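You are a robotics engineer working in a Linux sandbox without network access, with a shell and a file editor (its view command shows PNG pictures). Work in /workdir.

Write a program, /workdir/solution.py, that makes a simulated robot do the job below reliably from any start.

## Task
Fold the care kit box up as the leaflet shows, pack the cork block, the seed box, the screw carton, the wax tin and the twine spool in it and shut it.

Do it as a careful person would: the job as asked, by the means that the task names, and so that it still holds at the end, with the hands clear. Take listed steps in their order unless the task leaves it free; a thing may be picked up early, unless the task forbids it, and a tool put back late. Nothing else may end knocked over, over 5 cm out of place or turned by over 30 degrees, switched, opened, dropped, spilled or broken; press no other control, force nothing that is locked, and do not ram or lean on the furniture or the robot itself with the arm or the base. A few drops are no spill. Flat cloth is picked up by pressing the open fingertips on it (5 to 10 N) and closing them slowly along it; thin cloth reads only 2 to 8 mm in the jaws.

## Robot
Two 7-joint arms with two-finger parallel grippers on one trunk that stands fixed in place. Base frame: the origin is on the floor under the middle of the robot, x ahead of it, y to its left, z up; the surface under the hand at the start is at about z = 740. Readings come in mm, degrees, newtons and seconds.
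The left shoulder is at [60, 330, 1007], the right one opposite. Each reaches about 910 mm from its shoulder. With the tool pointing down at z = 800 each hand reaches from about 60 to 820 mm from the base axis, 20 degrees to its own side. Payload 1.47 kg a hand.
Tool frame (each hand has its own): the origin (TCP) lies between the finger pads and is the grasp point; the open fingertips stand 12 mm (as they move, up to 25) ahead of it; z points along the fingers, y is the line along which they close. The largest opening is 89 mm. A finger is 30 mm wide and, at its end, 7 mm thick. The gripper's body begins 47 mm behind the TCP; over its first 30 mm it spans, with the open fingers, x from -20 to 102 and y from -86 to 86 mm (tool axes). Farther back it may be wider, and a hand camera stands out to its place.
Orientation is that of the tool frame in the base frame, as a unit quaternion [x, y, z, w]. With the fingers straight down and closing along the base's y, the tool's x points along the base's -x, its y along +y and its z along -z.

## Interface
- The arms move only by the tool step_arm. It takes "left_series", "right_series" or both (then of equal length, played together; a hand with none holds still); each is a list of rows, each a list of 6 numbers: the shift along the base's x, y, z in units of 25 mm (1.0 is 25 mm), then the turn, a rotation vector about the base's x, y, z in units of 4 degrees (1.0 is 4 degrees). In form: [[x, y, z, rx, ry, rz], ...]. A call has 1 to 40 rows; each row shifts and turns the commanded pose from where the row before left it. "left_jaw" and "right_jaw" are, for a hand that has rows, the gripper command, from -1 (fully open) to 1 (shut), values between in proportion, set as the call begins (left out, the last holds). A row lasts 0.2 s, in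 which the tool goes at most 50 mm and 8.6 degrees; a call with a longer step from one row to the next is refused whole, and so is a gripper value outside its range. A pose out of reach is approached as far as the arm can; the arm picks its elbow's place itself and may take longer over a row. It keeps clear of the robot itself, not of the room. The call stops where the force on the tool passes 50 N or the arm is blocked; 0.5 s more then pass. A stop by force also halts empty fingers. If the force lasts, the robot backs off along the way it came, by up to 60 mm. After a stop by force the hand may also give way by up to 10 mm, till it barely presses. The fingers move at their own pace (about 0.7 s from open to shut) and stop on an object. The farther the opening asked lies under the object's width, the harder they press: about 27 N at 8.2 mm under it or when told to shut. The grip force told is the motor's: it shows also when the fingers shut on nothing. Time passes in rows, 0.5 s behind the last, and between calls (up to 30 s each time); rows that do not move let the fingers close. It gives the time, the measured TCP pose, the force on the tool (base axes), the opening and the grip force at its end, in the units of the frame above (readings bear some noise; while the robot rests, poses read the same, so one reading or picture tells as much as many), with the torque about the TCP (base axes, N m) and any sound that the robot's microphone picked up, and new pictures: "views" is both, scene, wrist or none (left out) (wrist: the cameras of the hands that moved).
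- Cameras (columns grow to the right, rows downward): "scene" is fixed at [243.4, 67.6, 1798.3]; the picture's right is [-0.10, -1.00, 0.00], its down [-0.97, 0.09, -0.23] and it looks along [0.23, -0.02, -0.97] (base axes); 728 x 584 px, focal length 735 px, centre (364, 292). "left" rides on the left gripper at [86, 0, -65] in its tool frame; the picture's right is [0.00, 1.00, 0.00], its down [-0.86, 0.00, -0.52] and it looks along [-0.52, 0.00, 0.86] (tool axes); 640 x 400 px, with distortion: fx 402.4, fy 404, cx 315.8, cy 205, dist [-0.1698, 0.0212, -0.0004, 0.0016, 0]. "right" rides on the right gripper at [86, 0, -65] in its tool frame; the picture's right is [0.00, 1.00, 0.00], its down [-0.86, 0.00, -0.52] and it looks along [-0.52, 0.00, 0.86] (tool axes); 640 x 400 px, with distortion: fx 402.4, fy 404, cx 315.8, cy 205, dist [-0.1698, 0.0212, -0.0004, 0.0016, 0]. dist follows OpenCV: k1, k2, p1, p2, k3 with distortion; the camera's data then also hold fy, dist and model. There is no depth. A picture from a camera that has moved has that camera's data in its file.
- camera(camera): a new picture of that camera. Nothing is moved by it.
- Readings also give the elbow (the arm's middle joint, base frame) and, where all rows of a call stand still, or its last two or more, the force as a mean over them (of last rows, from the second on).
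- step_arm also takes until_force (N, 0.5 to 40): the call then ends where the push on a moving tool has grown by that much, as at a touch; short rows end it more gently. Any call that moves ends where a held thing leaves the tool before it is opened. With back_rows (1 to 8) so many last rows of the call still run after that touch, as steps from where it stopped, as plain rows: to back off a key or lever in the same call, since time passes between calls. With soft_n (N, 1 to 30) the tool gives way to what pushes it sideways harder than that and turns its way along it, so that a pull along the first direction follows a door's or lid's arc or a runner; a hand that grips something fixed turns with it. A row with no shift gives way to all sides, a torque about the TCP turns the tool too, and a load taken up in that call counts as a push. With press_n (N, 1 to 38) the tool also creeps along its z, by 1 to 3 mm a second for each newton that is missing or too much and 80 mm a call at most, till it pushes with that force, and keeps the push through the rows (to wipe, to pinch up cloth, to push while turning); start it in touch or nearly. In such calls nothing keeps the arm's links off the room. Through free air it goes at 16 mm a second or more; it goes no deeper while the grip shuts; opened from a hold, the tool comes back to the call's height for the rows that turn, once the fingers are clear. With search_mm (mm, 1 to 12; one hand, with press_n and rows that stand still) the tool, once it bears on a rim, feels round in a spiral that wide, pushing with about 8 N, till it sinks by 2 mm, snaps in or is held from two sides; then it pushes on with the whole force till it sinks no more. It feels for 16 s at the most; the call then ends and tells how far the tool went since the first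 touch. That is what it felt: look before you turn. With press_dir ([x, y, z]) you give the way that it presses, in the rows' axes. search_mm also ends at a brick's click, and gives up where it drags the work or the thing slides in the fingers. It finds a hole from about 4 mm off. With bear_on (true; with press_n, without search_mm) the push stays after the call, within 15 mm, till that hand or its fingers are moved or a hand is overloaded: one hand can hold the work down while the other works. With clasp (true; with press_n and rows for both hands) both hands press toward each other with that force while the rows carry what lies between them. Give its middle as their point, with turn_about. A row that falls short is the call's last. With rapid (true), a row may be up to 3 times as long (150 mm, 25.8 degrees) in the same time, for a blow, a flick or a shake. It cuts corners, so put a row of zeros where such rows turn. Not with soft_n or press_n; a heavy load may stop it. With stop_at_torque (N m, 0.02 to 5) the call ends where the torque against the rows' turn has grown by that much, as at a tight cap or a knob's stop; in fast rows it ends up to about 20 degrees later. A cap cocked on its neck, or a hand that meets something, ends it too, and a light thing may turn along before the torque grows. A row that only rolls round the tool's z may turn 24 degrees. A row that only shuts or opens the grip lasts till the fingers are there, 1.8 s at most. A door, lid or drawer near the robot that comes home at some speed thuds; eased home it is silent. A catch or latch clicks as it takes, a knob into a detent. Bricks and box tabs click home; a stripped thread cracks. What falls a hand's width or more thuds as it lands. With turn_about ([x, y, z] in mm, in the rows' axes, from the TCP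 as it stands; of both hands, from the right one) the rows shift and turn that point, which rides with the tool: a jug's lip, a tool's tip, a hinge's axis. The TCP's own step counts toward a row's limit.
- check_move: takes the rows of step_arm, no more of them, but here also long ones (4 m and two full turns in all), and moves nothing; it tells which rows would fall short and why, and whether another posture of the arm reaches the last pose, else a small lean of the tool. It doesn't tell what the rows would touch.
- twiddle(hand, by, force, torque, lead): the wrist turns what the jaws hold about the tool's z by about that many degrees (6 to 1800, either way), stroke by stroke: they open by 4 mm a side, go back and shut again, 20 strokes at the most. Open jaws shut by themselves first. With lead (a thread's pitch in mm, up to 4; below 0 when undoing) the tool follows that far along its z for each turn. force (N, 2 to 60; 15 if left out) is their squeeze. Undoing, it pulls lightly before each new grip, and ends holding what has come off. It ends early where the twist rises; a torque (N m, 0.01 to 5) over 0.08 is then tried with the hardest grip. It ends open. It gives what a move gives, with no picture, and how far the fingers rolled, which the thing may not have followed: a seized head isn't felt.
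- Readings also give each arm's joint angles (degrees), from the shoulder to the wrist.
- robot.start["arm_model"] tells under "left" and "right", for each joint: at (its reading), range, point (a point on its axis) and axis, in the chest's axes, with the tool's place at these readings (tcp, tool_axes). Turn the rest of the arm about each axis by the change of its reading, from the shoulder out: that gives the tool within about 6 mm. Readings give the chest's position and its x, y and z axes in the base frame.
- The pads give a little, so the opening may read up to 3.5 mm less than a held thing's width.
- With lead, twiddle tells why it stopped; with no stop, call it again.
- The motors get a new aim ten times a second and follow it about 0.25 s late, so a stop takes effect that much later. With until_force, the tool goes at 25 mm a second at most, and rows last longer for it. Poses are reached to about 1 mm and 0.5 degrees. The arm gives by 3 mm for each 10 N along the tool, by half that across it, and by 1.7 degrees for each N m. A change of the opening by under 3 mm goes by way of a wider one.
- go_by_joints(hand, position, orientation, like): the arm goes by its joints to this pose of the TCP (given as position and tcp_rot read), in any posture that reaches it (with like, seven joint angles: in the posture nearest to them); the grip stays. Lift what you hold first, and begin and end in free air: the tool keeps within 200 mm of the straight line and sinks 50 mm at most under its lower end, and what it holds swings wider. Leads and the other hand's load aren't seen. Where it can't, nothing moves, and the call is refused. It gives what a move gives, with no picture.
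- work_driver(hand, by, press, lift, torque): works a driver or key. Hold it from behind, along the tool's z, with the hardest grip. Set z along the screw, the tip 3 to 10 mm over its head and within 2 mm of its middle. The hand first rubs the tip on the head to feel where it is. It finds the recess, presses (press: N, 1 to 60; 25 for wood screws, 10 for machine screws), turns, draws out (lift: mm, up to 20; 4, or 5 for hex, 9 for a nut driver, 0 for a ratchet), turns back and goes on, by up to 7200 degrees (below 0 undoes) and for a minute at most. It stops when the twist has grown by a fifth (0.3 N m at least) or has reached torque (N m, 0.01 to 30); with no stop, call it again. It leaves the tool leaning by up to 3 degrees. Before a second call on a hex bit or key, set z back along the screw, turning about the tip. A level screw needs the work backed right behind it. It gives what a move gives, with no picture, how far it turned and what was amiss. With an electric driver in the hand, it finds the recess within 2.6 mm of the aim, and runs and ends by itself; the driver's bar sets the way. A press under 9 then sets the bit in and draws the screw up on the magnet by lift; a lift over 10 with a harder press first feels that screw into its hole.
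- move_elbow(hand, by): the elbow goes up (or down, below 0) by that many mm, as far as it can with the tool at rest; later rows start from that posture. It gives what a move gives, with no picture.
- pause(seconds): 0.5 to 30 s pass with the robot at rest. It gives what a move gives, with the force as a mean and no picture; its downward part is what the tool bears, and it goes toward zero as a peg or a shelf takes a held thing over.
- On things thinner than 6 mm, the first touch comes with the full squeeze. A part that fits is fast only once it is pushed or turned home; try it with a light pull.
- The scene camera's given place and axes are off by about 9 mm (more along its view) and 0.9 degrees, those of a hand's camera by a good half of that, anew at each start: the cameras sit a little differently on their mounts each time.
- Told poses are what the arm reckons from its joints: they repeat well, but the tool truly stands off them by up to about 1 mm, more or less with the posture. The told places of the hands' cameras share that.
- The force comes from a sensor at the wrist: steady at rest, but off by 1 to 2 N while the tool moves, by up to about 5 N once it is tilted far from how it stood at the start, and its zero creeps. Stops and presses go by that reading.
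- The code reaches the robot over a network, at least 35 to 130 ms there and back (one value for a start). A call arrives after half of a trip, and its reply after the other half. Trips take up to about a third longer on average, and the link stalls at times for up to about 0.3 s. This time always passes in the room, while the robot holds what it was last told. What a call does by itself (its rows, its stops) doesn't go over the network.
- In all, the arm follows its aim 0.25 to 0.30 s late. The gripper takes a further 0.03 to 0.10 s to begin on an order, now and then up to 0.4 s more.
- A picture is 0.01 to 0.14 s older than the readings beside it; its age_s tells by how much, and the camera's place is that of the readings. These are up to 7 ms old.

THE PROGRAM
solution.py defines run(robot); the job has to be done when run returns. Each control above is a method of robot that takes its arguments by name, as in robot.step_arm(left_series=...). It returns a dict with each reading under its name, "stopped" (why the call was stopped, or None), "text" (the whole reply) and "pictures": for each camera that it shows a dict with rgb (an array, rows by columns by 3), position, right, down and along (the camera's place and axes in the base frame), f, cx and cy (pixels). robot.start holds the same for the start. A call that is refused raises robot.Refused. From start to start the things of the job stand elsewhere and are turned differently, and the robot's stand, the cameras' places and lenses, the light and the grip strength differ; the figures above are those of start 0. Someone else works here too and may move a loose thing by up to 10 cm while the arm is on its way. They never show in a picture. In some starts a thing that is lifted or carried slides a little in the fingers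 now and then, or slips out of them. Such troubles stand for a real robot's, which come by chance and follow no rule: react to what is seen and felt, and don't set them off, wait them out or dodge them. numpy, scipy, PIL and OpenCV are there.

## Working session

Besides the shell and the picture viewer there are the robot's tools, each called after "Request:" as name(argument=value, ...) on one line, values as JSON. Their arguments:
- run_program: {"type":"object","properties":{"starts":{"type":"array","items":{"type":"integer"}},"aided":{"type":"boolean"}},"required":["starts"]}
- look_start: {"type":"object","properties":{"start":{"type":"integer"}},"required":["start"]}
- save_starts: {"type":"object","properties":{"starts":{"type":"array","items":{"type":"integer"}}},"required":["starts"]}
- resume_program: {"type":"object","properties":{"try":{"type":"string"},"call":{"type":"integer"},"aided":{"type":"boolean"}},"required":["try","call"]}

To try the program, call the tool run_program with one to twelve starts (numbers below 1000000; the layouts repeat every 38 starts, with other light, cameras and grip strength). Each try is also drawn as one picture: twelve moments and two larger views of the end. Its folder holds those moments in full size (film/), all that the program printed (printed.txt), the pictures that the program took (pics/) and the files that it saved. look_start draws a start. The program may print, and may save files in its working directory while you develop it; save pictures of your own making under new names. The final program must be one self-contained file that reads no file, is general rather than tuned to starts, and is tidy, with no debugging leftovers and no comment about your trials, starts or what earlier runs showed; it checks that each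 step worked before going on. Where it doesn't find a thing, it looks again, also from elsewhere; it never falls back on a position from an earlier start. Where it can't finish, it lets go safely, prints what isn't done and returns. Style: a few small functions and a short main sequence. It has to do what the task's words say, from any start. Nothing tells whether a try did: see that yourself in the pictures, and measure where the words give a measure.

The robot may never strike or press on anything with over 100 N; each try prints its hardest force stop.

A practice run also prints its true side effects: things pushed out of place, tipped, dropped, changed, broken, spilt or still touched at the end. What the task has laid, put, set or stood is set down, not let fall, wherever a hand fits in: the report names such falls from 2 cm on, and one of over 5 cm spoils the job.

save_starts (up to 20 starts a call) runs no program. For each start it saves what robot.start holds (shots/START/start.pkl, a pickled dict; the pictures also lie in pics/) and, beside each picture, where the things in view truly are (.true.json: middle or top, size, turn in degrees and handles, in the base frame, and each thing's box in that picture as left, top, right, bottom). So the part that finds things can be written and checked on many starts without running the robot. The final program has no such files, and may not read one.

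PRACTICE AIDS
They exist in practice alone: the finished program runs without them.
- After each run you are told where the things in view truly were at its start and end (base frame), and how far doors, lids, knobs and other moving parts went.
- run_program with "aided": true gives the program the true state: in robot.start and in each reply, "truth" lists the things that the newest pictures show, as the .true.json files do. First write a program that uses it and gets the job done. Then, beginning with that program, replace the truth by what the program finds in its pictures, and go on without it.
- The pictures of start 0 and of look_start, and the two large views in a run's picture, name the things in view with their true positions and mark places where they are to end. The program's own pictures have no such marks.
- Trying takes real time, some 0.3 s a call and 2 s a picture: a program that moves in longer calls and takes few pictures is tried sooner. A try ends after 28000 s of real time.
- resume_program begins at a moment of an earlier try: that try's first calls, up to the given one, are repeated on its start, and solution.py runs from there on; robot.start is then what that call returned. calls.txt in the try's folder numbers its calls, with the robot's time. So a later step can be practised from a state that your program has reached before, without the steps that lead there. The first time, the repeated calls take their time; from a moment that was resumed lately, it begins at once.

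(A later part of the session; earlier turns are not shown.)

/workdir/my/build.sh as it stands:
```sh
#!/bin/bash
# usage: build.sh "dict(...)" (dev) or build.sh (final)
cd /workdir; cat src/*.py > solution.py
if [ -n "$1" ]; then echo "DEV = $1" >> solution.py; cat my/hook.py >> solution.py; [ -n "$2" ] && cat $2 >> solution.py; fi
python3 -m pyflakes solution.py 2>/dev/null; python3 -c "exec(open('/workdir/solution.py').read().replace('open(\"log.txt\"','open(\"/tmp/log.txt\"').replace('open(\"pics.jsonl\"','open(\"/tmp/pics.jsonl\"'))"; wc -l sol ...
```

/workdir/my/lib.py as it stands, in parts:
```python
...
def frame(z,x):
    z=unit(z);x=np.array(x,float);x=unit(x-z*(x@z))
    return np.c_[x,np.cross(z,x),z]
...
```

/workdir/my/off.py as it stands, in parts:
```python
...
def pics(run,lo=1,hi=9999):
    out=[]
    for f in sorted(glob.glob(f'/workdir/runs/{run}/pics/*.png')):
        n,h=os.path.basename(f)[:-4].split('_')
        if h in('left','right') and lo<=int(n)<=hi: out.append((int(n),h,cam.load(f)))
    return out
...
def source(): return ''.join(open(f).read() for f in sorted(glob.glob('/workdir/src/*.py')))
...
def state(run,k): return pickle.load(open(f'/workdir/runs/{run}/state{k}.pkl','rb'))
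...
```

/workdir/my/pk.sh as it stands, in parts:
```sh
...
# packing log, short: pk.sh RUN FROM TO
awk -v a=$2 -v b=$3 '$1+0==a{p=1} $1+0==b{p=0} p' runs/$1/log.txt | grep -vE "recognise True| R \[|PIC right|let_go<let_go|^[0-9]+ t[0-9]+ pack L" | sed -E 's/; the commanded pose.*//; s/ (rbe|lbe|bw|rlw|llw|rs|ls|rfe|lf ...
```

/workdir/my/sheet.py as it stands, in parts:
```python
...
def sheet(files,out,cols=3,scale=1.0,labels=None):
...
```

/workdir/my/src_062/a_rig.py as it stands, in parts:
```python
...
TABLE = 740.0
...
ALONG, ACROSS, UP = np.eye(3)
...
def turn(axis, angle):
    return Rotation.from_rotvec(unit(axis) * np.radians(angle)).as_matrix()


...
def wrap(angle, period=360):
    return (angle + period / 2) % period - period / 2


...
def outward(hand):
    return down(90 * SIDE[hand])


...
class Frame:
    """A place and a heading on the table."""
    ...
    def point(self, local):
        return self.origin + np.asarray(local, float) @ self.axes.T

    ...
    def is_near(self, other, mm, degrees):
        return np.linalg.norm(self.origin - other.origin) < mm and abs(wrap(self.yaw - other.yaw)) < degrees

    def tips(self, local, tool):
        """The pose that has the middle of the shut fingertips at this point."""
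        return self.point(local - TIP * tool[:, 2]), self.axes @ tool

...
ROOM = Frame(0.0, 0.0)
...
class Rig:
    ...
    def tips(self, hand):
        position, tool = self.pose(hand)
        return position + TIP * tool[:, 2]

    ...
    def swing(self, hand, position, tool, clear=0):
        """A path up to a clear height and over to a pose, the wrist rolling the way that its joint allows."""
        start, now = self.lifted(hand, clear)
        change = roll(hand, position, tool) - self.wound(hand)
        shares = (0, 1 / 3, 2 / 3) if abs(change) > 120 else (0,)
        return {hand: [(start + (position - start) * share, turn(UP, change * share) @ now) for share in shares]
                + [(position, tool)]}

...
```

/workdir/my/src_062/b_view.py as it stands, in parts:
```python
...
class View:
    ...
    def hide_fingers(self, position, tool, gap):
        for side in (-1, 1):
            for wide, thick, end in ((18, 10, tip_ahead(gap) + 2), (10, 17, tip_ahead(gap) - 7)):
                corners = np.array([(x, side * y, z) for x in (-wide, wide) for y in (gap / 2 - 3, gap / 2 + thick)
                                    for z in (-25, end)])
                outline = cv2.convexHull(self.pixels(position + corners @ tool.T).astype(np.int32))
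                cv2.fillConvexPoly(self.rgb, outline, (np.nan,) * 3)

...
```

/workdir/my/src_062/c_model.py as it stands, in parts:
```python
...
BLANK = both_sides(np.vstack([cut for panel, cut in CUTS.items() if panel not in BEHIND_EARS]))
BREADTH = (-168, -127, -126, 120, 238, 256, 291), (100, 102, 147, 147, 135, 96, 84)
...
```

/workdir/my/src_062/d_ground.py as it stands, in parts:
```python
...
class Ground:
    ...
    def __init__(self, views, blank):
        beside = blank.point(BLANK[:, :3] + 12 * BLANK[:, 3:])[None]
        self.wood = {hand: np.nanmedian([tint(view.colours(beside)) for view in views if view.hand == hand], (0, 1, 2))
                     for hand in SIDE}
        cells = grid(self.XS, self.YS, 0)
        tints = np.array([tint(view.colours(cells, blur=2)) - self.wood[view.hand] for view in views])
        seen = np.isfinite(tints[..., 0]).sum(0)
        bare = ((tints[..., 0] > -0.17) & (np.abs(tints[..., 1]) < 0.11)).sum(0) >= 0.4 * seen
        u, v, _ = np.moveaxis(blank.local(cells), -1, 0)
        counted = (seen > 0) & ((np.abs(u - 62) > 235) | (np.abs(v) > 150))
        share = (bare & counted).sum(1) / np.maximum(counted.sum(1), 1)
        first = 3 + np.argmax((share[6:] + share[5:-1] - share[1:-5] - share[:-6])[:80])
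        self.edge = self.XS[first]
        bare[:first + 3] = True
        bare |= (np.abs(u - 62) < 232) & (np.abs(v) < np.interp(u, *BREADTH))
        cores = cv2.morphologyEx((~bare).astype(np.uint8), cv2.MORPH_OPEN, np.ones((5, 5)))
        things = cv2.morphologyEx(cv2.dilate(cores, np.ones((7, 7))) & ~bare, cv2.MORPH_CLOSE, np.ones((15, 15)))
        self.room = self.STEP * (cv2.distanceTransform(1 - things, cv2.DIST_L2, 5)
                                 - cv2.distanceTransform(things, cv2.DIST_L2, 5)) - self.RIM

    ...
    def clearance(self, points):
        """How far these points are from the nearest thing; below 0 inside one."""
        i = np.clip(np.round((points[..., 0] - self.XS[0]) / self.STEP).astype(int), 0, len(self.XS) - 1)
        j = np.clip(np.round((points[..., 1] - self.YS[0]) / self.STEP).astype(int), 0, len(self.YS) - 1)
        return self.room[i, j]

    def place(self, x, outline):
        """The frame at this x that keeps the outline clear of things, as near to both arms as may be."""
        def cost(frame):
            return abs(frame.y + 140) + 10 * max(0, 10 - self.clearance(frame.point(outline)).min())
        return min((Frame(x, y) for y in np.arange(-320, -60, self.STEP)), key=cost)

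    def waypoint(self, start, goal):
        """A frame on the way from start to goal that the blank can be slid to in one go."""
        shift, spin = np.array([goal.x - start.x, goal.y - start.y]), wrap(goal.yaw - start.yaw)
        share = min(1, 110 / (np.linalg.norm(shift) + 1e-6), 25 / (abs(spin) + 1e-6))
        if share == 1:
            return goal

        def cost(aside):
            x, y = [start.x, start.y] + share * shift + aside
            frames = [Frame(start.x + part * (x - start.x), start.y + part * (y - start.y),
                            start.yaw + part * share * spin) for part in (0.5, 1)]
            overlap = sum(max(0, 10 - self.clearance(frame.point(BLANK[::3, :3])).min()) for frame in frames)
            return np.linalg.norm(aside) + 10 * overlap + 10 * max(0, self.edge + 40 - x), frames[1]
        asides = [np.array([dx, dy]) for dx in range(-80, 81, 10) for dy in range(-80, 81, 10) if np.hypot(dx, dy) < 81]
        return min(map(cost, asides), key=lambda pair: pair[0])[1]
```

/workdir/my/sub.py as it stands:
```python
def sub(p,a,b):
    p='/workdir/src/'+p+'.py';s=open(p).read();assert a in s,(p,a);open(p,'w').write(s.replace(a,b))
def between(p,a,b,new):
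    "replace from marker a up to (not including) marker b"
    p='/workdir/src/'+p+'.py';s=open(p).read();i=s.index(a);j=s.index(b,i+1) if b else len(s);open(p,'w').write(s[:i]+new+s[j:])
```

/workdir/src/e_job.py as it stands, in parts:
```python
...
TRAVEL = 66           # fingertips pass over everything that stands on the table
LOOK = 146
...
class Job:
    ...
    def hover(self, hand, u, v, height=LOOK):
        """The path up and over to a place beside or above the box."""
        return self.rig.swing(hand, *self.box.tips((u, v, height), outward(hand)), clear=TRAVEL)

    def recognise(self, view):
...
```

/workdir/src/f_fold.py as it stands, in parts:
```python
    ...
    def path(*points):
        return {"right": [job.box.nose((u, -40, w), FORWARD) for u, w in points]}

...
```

View /tmp/s.png

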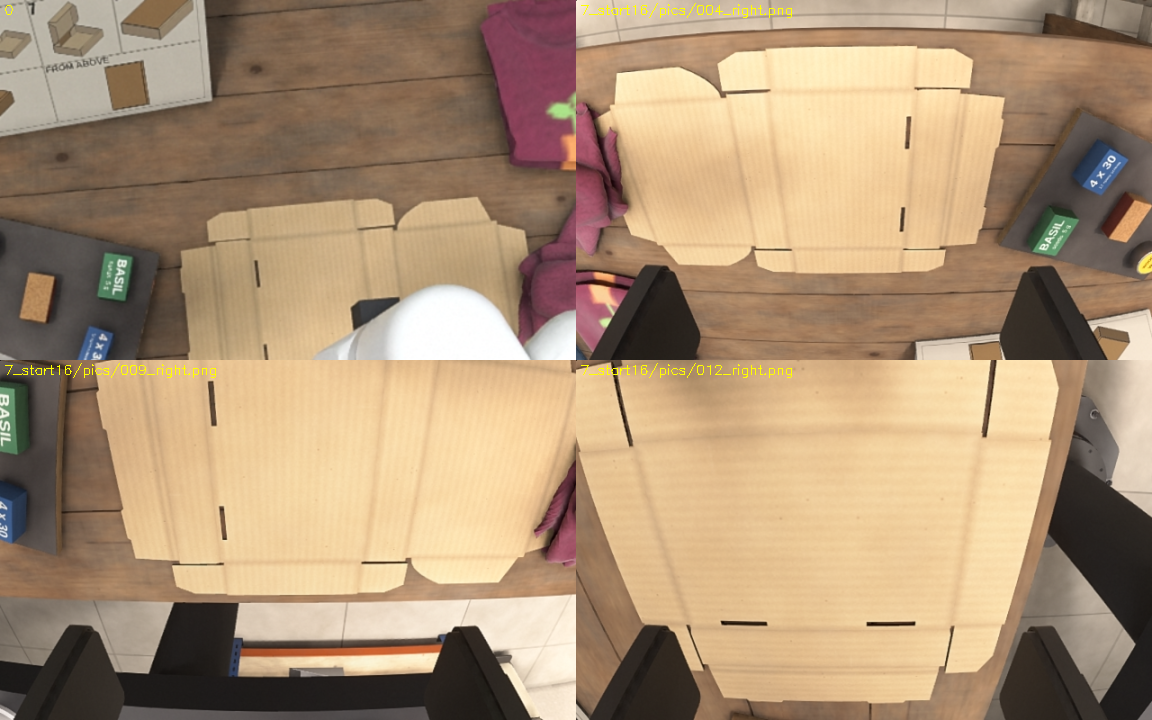

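```bash
cd /workdir && cat > /tmp/e.py <<'EOF'
import sys; sys.path.insert(0,'my')
from sub import *
sub('d_ground','''        bare |= (np.abs(u - 62) < 232) & (np.abs(v) < np.interp(u, *BREADTH))
''','''        card = (np.abs(u - 62) < 232) & (np.abs(v) < np.interp(u, *BREADTH))
        unlike = np.abs(tints - np.nanmedian(tints[:, card], (0, 1)))
        bare |= card & (((unlike[..., 0] < 0.35) & (unlike[..., 1] < 0.18)).sum(0) >= 0.4 * seen)
''')
between('d_ground','    def waypoint',None,'''    def skirt(self, start, shift, spin):
        """The frame that is shifted and turned so much from start, set aside as the things on the way ask."""
        def cost(aside):
            x, y = np.array([start.x, start.y]) + shift + aside
            frames = [Frame(start.x + part * (x - start.x), start.y + part * (y - start.y), start.yaw + part * spin)
                      for part in (0.5, 1)]
            overlap = sum(max(0, 10 - self.clearance(frame.point(BLANK[::3, :3])).min()) for frame in frames)
            return np.linalg.norm(aside) + 10 * overlap + 10 * max(0, self.edge + 40 - x), frames[1]
        asides = [np.array([dx, dy]) for dx in range(-80, 81, 10) for dy in range(-80, 81, 10) if np.hypot(dx, dy) < 81]
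        return min(map(cost, asides), key=lambda pair: pair[0])[1]

    def waypoint(self, start, goal):
        """Where to slide the blank next: straight out from under a thing that lies on it, or else toward the goal."""
        if self.clearance(start.point(BLANK[:, :3])).min() < -20:
            free = self.skirt(start, 0, 0)
            if not free.is_near(start, 25, 1):
                return free
        shift, spin = (goal.origin - start.origin)[:2], wrap(goal.yaw - start.yaw)
        share = min(1, 110 / (np.linalg.norm(shift) + 1e-6), 25 / (abs(spin) + 1e-6))
        return goal if share == 1 else self.skirt(start, share * shift, share * spin)
''')
EOF
python3 /tmp/e.py; cat > /tmp/t33.py <<'EOF'
import sys; sys.path.insert(0,'/workdir/my')
from off import *; from sheet import sheet
import cv2
from multiprocessing import Pool
g={}; exec(source(),g)
def one(run):
    st=state(run,1) if os.path.exists(f'/workdir/runs/{run}/state1.pkl') else None
    info=[json.loads(l) for l in open(f'/workdir/runs/{run}/pics.jsonl')][:9]
    P=pics(run,1,45)[:9]
    V=[]
    for i,(n,h,p) in zip(info,P):
        v=g['View'](p,h,st['mounts'][h]);v.hide_fingers(np.array(i['pose'][0]),g['Rotation'].from_quat(i['pose'][1]).as_matrix(),i['pose'][2]);V.append(v)
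    B=g['Frame'](*st['box']); G=g['Ground'](V,B)
    goal=G.place(max(460,G.edge+50),g['TRAY_ROOM']); F=[B]
    while not F[-1].is_near(goal,1,1) and len(F)<14: F.append(G.waypoint(F[-1],goal))
    im=cv2.cvtColor(np.clip(128+2*G.room,0,255).astype(np.uint8),cv2.COLOR_GRAY2BGR); im[G.room<0]=(60,60,160); im=cv2.resize(im,None,fx=2,fy=2,interpolation=0)
    for k,f in enumerate(F):
        for p in f.point(g['BLANK'][:,:3]): cv2.circle(im,(int((p[1]-G.YS[0])/2),int((p[0]-G.XS[0])/2)),1,[(0,160,0),(255,0,0),(0,0,0)][min(k,2)],-1)
    im[int((G.edge-G.XS[0])/2)]=0
    old=st['ground']['room']
    return im[::-1,::-1].copy(),'%s diff %d edge %d: '%(run,((old<0)!=(G.room<0)).sum(),G.edge)+' '.join('(%d %d %d c%d)'%(f.x,f.y,f.yaw,G.clearance(f.point(g['BLANK'][:,:3])).min()) for f in F)
with Pool(4) as P: R=P.map(one,sys.argv[1:])
for r in R: print(r[1])
sheet([r[0] for r in R[:2]],'/tmp/s.png',2,1,sys.argv[1:])
EOF
python3 /tmp/t33.py 047_start16 $(ls runs | grep -E "^06[12]_start" | tr '\n' ' ') 2>&1 | cut -c1-190
```

```text
047_start16 diff 3691 edge 364: (530 -212 -89 c-29) (470 -172 -89 c8) (407 -169 -64 c8) (427 -165 -39 c28) (448 -162 -14 c39) (460 -160 0 c13)
061_start13 diff 1998 edge 412: (585 -117 24 c11) (477 -137 3 c79) (462 -140 0 c84)
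061_start20 diff 672 edge 316: (579 -106 -6 c14) (473 -136 0 c39) (460 -140 0 c43)
061_start21 diff 1006 edge 364: (554 -201 -15 c30) (460 -168 0 c12)
061_start22 diff 1620 edge 368: (554 -146 -19 c43) (460 -140 0 c47)
061_start25 diff 742 edge 368: (623 -257 -7 c56) (524 -210 -3 c16) (460 -180 0 c12)
061_start26 diff 1099 edge 364: (568 -243 -5 c22) (466 -202 0 c36) (460 -200 0 c35)
061_start27 diff 3116 edge 416: (566 -110 -22 c37) (466 -140 0 c84)
061_start7 diff 337 edge 320: (592 -251 -16 c50) (488 -214 -3 c32) (460 -204 0 c13)
062_start1 diff 294 edge 364: (577 -211 6 c30) (479 -161 1 c12) (460 -152 0 c13)
062_start10 diff 390 edge 368: (533 -158 14 c13) (460 -140 0 c28)
062_start14 diff 2076 edge 320: (588 -160 -9 c63) (480 -143 -1 c40) (460 -140 0 c40)
062_start2 diff 1461 edge 364: (544 -77 -25 c12) (462 -138 0 c59) (460 -140 0 c59)
062_start3 diff 727 edge 368: (529 -230 0 c13) (460 -216 0 c38)
062_start5 diff 404 edge 316: (445 -150 -12 c4) (460 -208 0 c12)
062_start6 diff 1816 edge 320: (490 -220 6 c9) (460 -224 0 c36)
062_start9 diff 595 edge 416: (617 -219 -20 c58) (519 -168 -7 c18) (466 -140 0 c32)
```

View /tmp/s.png

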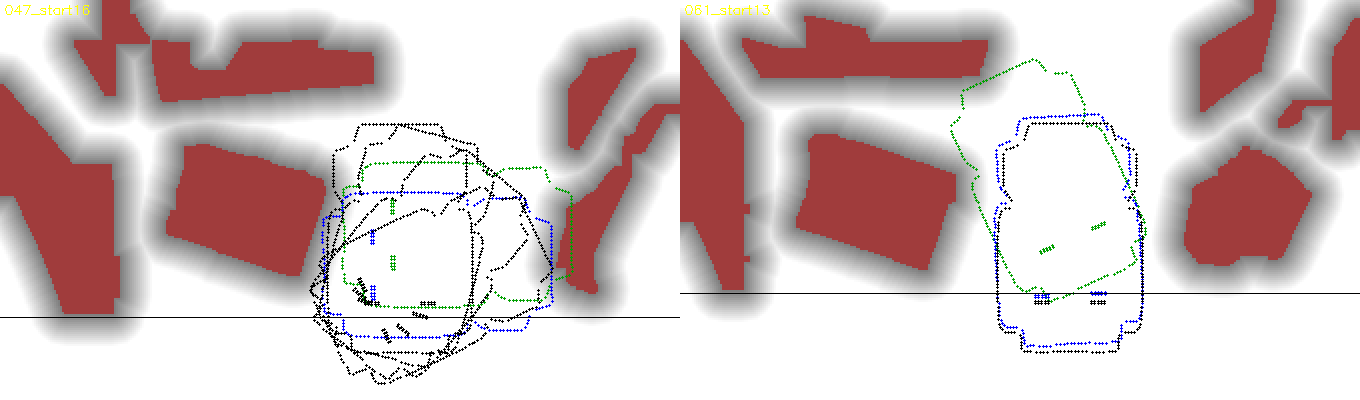

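```bash
cd /workdir && my/build.sh "dict(tries=6,until=1)"
```

```text
1579 solution.py
```

Request:
run_program(starts=[16], aided=true)

```text
start 16: the program ran to its end; ended at 133 s after 87 calls; force stops 1, the hardest at 50 N; side effects: none; picture: runs/063_start16/film.png
truly, at the start (base frame, mm): care kit box middle [529.0, -213.0, 742.0], turned -180.0 degrees; cork block middle [573.0, 140.0, 763.0], turned 165.0 degrees; care kit box inside top [529.0, -215.0, 743.0], turned -180.0 degrees; seed box middle [591.0, 40.0, 762.0], turned 166.0 degrees; screw carton middle [501.0, 71.0, 765.0], turned 157.0 degrees; wax tin middle [646.0, 211.0, 763.0], turned 162.0 degrees; twine spool middle [555.0, 240.0, 767.0], turned 162.0 degrees; care kit box right side middle [406.0, -214.0, 742.0], turned to 0.0 degrees (shut 90.0, open 0.0); care kit box right front ear middle [406.0, -116.0, 742.0], turned to -0.0 degrees (shut 90.0, open 0.0); goods board middle [574.0, 142.0, 746.0], turned 162.0 degrees; care kit box right back ear middle [407.0, -309.0, 741.0], turned to 0.0 degrees (shut 90.0, open 0.0); care kit box front wall middle [529.0, -117.0, 742.0], turned to -0.0 degrees (shut 90.0, open 0.0); care kit box wall top middle [529.0, -92.0, 742.0], turned to 0.0 degrees (shut 90.0, open 0.0); care kit box back wall middle [530.0, -309.0, 742.0], turned to 0.3 degrees (shut 90.0, open 0.0); care kit box inner wall middle [529.0, -68.0, 742.0], turned to 0.0 degrees (shut 90.0, open 0.0); care kit box right lid wing middle [417.0, -403.0, 743.0], turned to -0.0 degrees (shut 90.0, open 0.0)
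truly, at the end (base frame, mm): care kit box middle [461.0, -163.0, 742.0], turned -93.0 degrees; cork block middle [573.0, 141.0, 763.0], turned 165.0 degrees; care kit box inside top [463.0, -163.0, 743.0], turned -93.0 degrees; seed box middle [591.0, 40.0, 762.0], turned 166.0 degrees; screw carton middle [500.0, 72.0, 765.0], turned 157.0 degrees; wax tin middle [646.0, 211.0, 763.0], turned 162.0 degrees; twine spool middle [555.0, 241.0, 767.0], turned 162.0 degrees; care kit box right side middle [456.0, -286.0, 742.0], turned to 0.2 degrees (shut 90.0, open 0.0); care kit box left side middle [467.0, -40.0, 741.0], turned to -0.0 degrees (shut 90.0, open 0.0); care kit box right back ear middle [551.0, -290.0, 742.0], turned to 0.4 degrees (shut 90.0, open 0.0); care kit box left back ear middle [562.0, -44.0, 742.0], turned to 0.1 degrees (shut 90.0, open 0.0); care kit box right front ear middle [358.0, -281.0, 742.0], turned to 0.2 degrees (shut 90.0, open 0.0); care kit box left front ear middle [369.0, -36.0, 742.0], turned to 0.0 degrees (shut 90.0, open 0.0); care kit box back wall middle [557.0, -167.0, 742.0], turned to 0.0 degrees (shut 90.0, open 0.0); care kit box front wall middle [366.0, -159.0, 742.0], turned to 0.0 degrees (shut 90.0, open 0.0); care kit box wall top middle [341.0, -157.0, 742.0], turned to 0.3 degrees (shut 90.0, open 0.0)
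truly, parts that move: care kit box right side turns from 90 (shut) to 0 (open) degrees: 0 at the start, 0 to 0.2 on the way, 0.2 at the end; care kit box right front ear turns from 90 (shut) to 0 (open) degrees: -0 at the start, -0 to 0.2 on the way, 0.2 at the end; care kit box right back ear turns from 90 (shut) to 0 (open) degrees: 0 at the start, 0 to 0.4 on the way, 0.4 at the end; care kit box front wall turns from 90 (shut) to 0 (open) degrees: -0 at the start, -0.1 to 0.3 on the way, 0 at the end; care kit box wall top turns from 90 (shut) to 0 (open) degrees: 0 at the start, 0 to 0.4 on the way, 0.3 at the end; care kit box back wall turns from 90 (shut) to 0 (open) degrees: 0.3 at the start, -0.1 to 0.3 on the way, 0 at the end; care kit box inner wall turns from 90 (shut) to 0 (open) degrees: 0 at the start, 0 to 0.1 on the way, 0.1 at the end; care kit box right lid wing turns from 90 (shut) to 0 (open) degrees: -0 at the start, -0.2 to 0.3 on the way, -0 at the end
The box is folded, packed and shut.
```

```bash
cd /workdir && awk '/==== step 1/{p=1} p' runs/063_start16/log.txt | grep -E "TROUBLE|!!|recognise|play|slide_blank.*F\[.*[0-9][0-9]\.[0-9]\]" | sed -E 's/; the commanded pose.*//; s/ +/ /g' | cut -c1-230 | head -30; ls runs/063_start16/film
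```

```text
24 t34 slide_blank<place_blank L [-98. 123.1 17.8] F[ 0.3 0.3 -0.1] g0.0 R [198.4 115.1 17.9] F[-0.2 -0.1 -0.3] g0.0
26 t39 slide_blank<place_blank L [-133. 70.5 2.5] F[ 4.3 5.9 14.6] g0.0 R [161.5 62.6 2.4] F[ 3.5 5. 14.8] g0.0
27 t40 rise<slide_blank<place_blank L [-97.9 123.3 50.1] F[ 0.1 -0.1 -0.1] g0.0 R [197.9 113.2 54.5] F[ 0.1 -0.4 -0.5] g0.0
 recognise False err [-10.2 -10.3 -0.6] agree 0.00 was off [-10.2 -10.3 -0.6]
 recognise True err [-0.2 1.6 0.8] agree 0.58 was off [-10.2 -10.3 -0.6]
34 t52 slide_blank<place_blank L [-97.8 123.1 17.5] F[-0.1 0.2 -0.1] g0.0 R [198. 113.8 16.9] F[-0. -0.1 0. ] g0.0 j3=-136
36 t58 slide_blank<place_blank L [-163.3 22. 2.5] F[ 3.5 5.8 15. ] g0.0 R [108.4 135.8 3.2] F[ 5.7 0.9 12.4] g0.0 j3=-136
37 t60 rise<slide_blank<place_blank L [-99. 122.9 53.5] F[0.4 0. 0. ] g0.0 R [197.5 114.4 57.6] F[-0. -0.2 0.1] g0.0 j3=-131
 recognise False err [ -8. -13.9 5.8] agree 0.02 was off [ -8. -13.9 5.8]
 recognise True err [-0.3 1.2 -0. ] agree 0.57 was off [ -8. -13.9 5.8]
44 t69 slide_blank<place_blank L [-97.9 123.1 17.8] F[0.2 0. 0.4] g0.0 R [ 198.1 -113.4 18.2] F[-0.5 -0.1 -0.2] g0.0 j3=-142
46 t74 slide_blank<place_blank L [-113.9 98.7 2.9] F[-0.1 -0.5 1. ] g0.0 R [225.7 -65.4 3.4] F[-0.8 -1. 5.4] g0.0 j3=-145 !! stopped in row 15 (right hand): the force on the tool passed its limit at 50 N (the readings are from aft
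47 t75 rise<slide_blank<place_blank L [-67.7 148.2 64.9] F[ 0.1 -0.1 0. ] g0.0 R [ 170.7 -143.7 65.4] F[-0.1 -0.2 0. ] g0.0 j3=-136
 recognise False err [ 1.3 -7.6 15. ] agree 0.05 was off [ 1.3 -7.6 15. ]
 recognise True err [0.9 0.7 0.8] agree 0.85 was off [ 1.3 -7.6 15. ]
54 t83 slide_blank<place_blank L [-97.4 122.6 18.5] F[ 0.1 -0.1 -0.1] g0.0 R [ 198.7 -113.3 18.3] F[-0.1 -0. -0.2] g0.0 j3=-146
56 t89 slide_blank<place_blank L [-132. 81.1 2.8] F[ 3.2 5.1 14.5] g0.0 R [230. -14.5 3.3] F[-1.9 -6.1 13.8] g0.0 j3=-149
57 t90 rise<slide_blank<place_blank L [-98.7 122.8 54.7] F[-0.1 0.1 0. ] g0.0 R [ 197.9 -113.3 60.6] F[-0.2 -0.1 0. ] g0.0 j3=-140
 recognise True err [1.2 0.2 0.6] agree 0.96 was off [0.5 2.6 7.8]
61 t96 slide_blank<place_blank L [-96.9 123.1 17.8] F[ 0.2 0.2 -0.5] g0.0 R [ 197.6 -113.9 18.4] F[ 0.4 0. -0.1] g0.0 j3=-143
63 t101 slide_blank<place_blank L [-130.9 78.9 2.6] F[ 3.6 5.7 14.2] g0.0 R [232.9 -15.6 3.2] F[-2.2 -6.5 15.1] g0.0 j3=-146
64 t102 rise<slide_blank<place_blank L [-98.3 122.9 56.6] F[-0.2 0.1 -0.2] g0.0 R [ 197.4 -114.3 58.7] F[ 0.2 0.1 -0.1] g0.0 j3=-141
 recognise True err [1.3 0.3 0.1] agree 0.90 was off [-0.9 3.6 7.6]
68 t108 slide_blank<place_blank L [ 96.7 123. 17.7] F[0. 0.2 0. ] g0.0 R [ 197.7 -113.7 18.1] F[ 0.4 0.2 -0.1] g0.0 j3=-144
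70 t113 slide_blank<place_blank L [ 49.3 152.9 2.6] F[ 6.2 -2.8 13.5] g0.0 R [231.1 -24.6 3.6] F[-1.7 -6.2 14. ] g0.0 j3=-145
71 t114 rise<slide_blank<place_blank L [ 95.9 122.9 51.4] F[0. 0.1 0.1] g0.0 R [ 198.3 -114.6 56.8] F[ 0. -0.1 -0.6] g0.0 j3=-139
 recognise True err [0. 0.7 0.4] agree 0.88 was off [ 0.2 -2. 7. ]
77 t123 slide_blank<place_blank L [ 88.1 127.8 2.5] F[ 5.3 -2.1 11.8] g0.0 R [213.1 -96.1 3.4] F[-3.7 -5.5 13.8] g0.0 j3=-140
78 t125 rise<slide_blank<place_blank L [ 95. 123.6 54.3] F[ 0.2 -0.1 -0.3] g0.0 R [ 198.4 -114. 57.7] F[ 0.2 0. -0.2] g0.0 j3=-136
 recognise True err [0.8 0.7 0.7] agree 0.89 was off [-0.9 -1.1 3. ]
00_0s.png
01_13s.png
02_24s.png
03_35s.png
04_52s.png
05_65s.png
06_70s.png
07_83s.png
08_96s.png
09_108s.png
10_120s.png
11_133s.png
```

View /workdir/runs/063_start16/film.png

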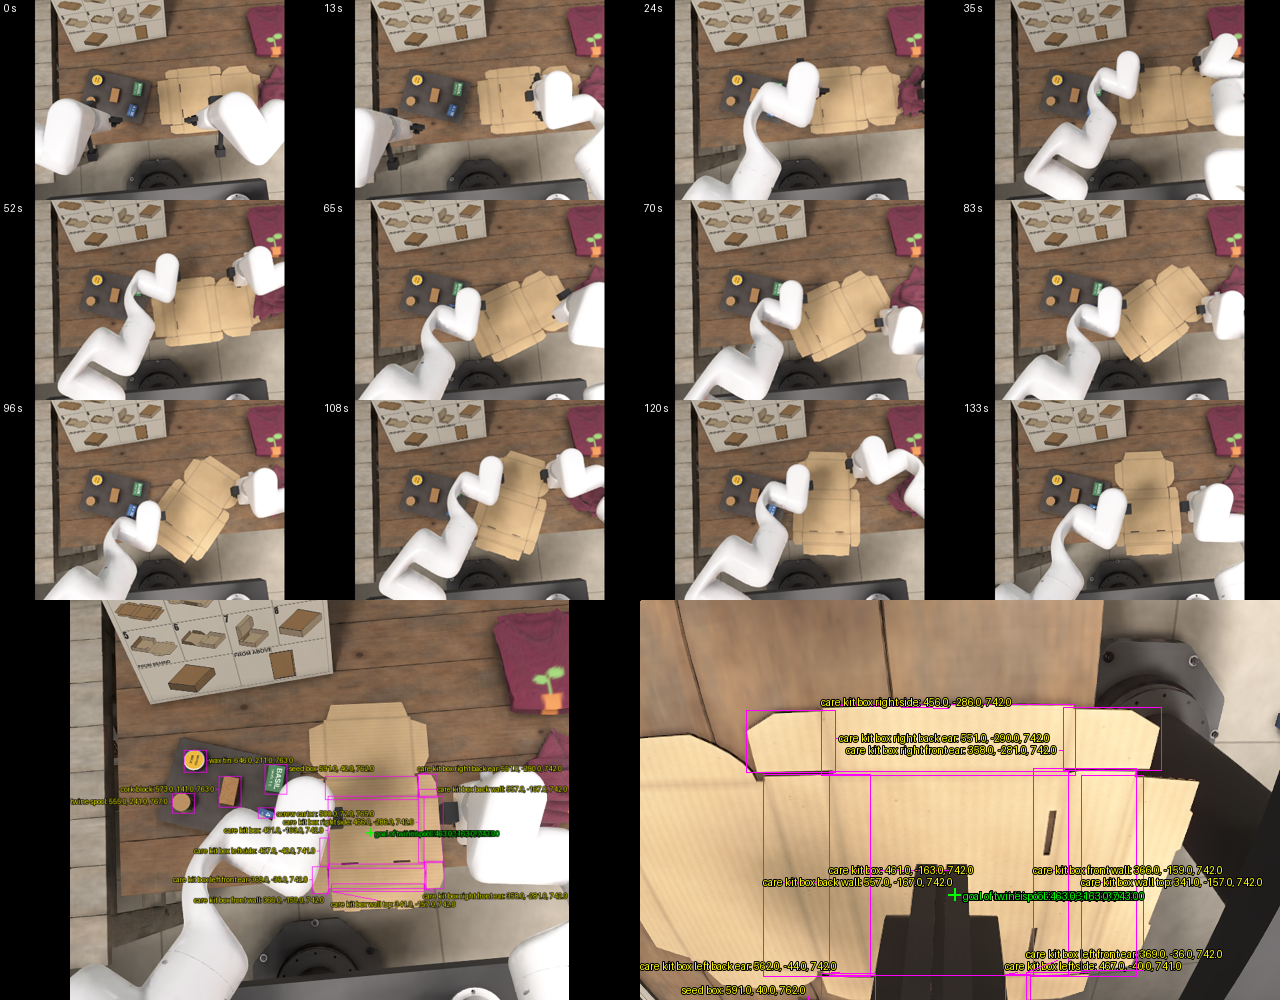

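```bash
cd /workdir && python3 - <<'EOF'
import sys; sys.path.insert(0,'my')
from sub import *
sub('e_job','''        return self.rig.swing(hand, *self.box.tips((u, v, height), outward(hand)), clear=TRAVEL)
''','''        tool = turn(UP, np.clip(self.box.yaw, -25, 25)) @ outward(hand)
        return self.rig.swing(hand, *ROOM.tips(self.box.point((u, v, height)) - TABLE * UP, tool), clear=TRAVEL)
''')
EOF
for f in runs/06[12]_*/log.txt; do echo $f $(grep -oE "^[0-9]+ t[0-9]+ [a-z_]+.* j3=-?[0-9]{3}" $f | awk '{print $1":"$3":"$NF}' | sed 's/<[a-z_<]*//' | awk 'NR<=3{printf "%s ",$0} END{print NR}'); done | cut -c6-170; grep -n "Frame(" src/*.py | grep -v class | cut -c1-150
```

```text
061_start13/log.txt 0
061_start20/log.txt 0
061_start21/log.txt 0
061_start22/log.txt 0
061_start25/log.txt 0
061_start26/log.txt 0
061_start27/log.txt 0
061_start7/log.txt 0
062_start1/log.txt 0
062_start10/log.txt 0
062_start14/log.txt 0
062_start2/log.txt 0
062_start3/log.txt 0
062_start5/log.txt 0
062_start6/log.txt 0
062_start9/log.txt 0
src/a_rig.py:104:ROOM = Frame(0.0, 0.0)
src/b_view.py:110:            best = score[i, j], Frame(around.x + (i - inner) * step, around.y + (j - inner) * step, yaw)
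src/b_view.py:148:            moved = Frame(*values[:3])
src/b_view.py:157:        frame = Frame(*values[:3])
src/d_ground.py:49:        return min((Frame(x, y) for y in np.arange(-320, -60, self.STEP)), key=cost)
src/d_ground.py:55:            frames = [Frame(start.x + part * (x - start.x), start.y + part * (y - start.y), start.yaw + part * spin)
src/e_job.py:114:        blank = search(views, BLANK[::2], Frame(540, -100), 320, range(-180, 180, 3), 4)
src/e_job.py:143:    way = [Frame(job.box.x + part * (goal.x - job.box.x), job.box.y + part * (goal.y - job.box.y),
src/g_goods.py:99:            frames = [Frame(frame.x + dx, frame.y + dy, frame.yaw + spin) for dx, dy, spin in moves]
src/g_goods.py:125:        floor = floor_under(job, view, Frame(*cells[i, j, :2]))
src/g_goods.py:127:            start = Frame(*cells[i, j, :2], yaw)
src/h_pack.py:62:    good.touched = Frame(*job.rig.tips("left")[:2])
src/h_pack.py:171:        good.frame = Frame(*job.box.point((*good.slot, 0))[:2], job.box.yaw)
```

```bash
cd /workdir && python3 - <<'EOF'
import sys; sys.path.insert(0,'my')
from sub import *
between('e_job','    def hover','    def recognise','''    def hover(self, hand, u, v, height=LOOK):
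        """The path up and over to a place beside or above the box; the hand turns with the box only so far."""
        tool = turn(UP, np.clip(self.box.yaw, -25, 25) - self.box.yaw) @ outward(hand)
        return self.rig.swing(hand, *self.box.tips((u, v, height), tool), clear=TRAVEL)

''')
EOF
my/build.sh "dict(tries=8)" my/x_drop.py
cat > my/dr.sh <<'EOF'
#!/bin/bash
# troubles of a run: dr.sh RUN
for d in runs/$1_start*; do echo "## ${d#runs/}"; grep -E "TROUBLE|DROPPED|GAVE|==== step|^   angle" $d/log.txt | awk '/==== step 12/{p=1} (p&&!/==== step 1[2-6]/)||/TROUBLE/' | sed -E "s/TROUBLE Trouble\(.(the )?//; s/.\) ([a-z_]*)[a-z_<]*$/ (\1)/; s/==== step 17.* after call ([0-9]+).*/SHUT@\1/; s/DROPPED ([a-z]+) [a-z]+ ([a-z]+) .*->/|\1 \2/; s/: the force on the tool passed.*//; s/can't be gripped where it lies \(pack\)/DRAG/; s/(cork block|seed box|screw carton|wax tin|twine spool) //; s/ +/ /g" | grep -v "on purpose" | cut -c1-90 | tr '\n' ';' | sed 's/;|/\n/g'; echo; done
EOF
chmod +x my/dr.sh
```

```text
1614 solution.py
```

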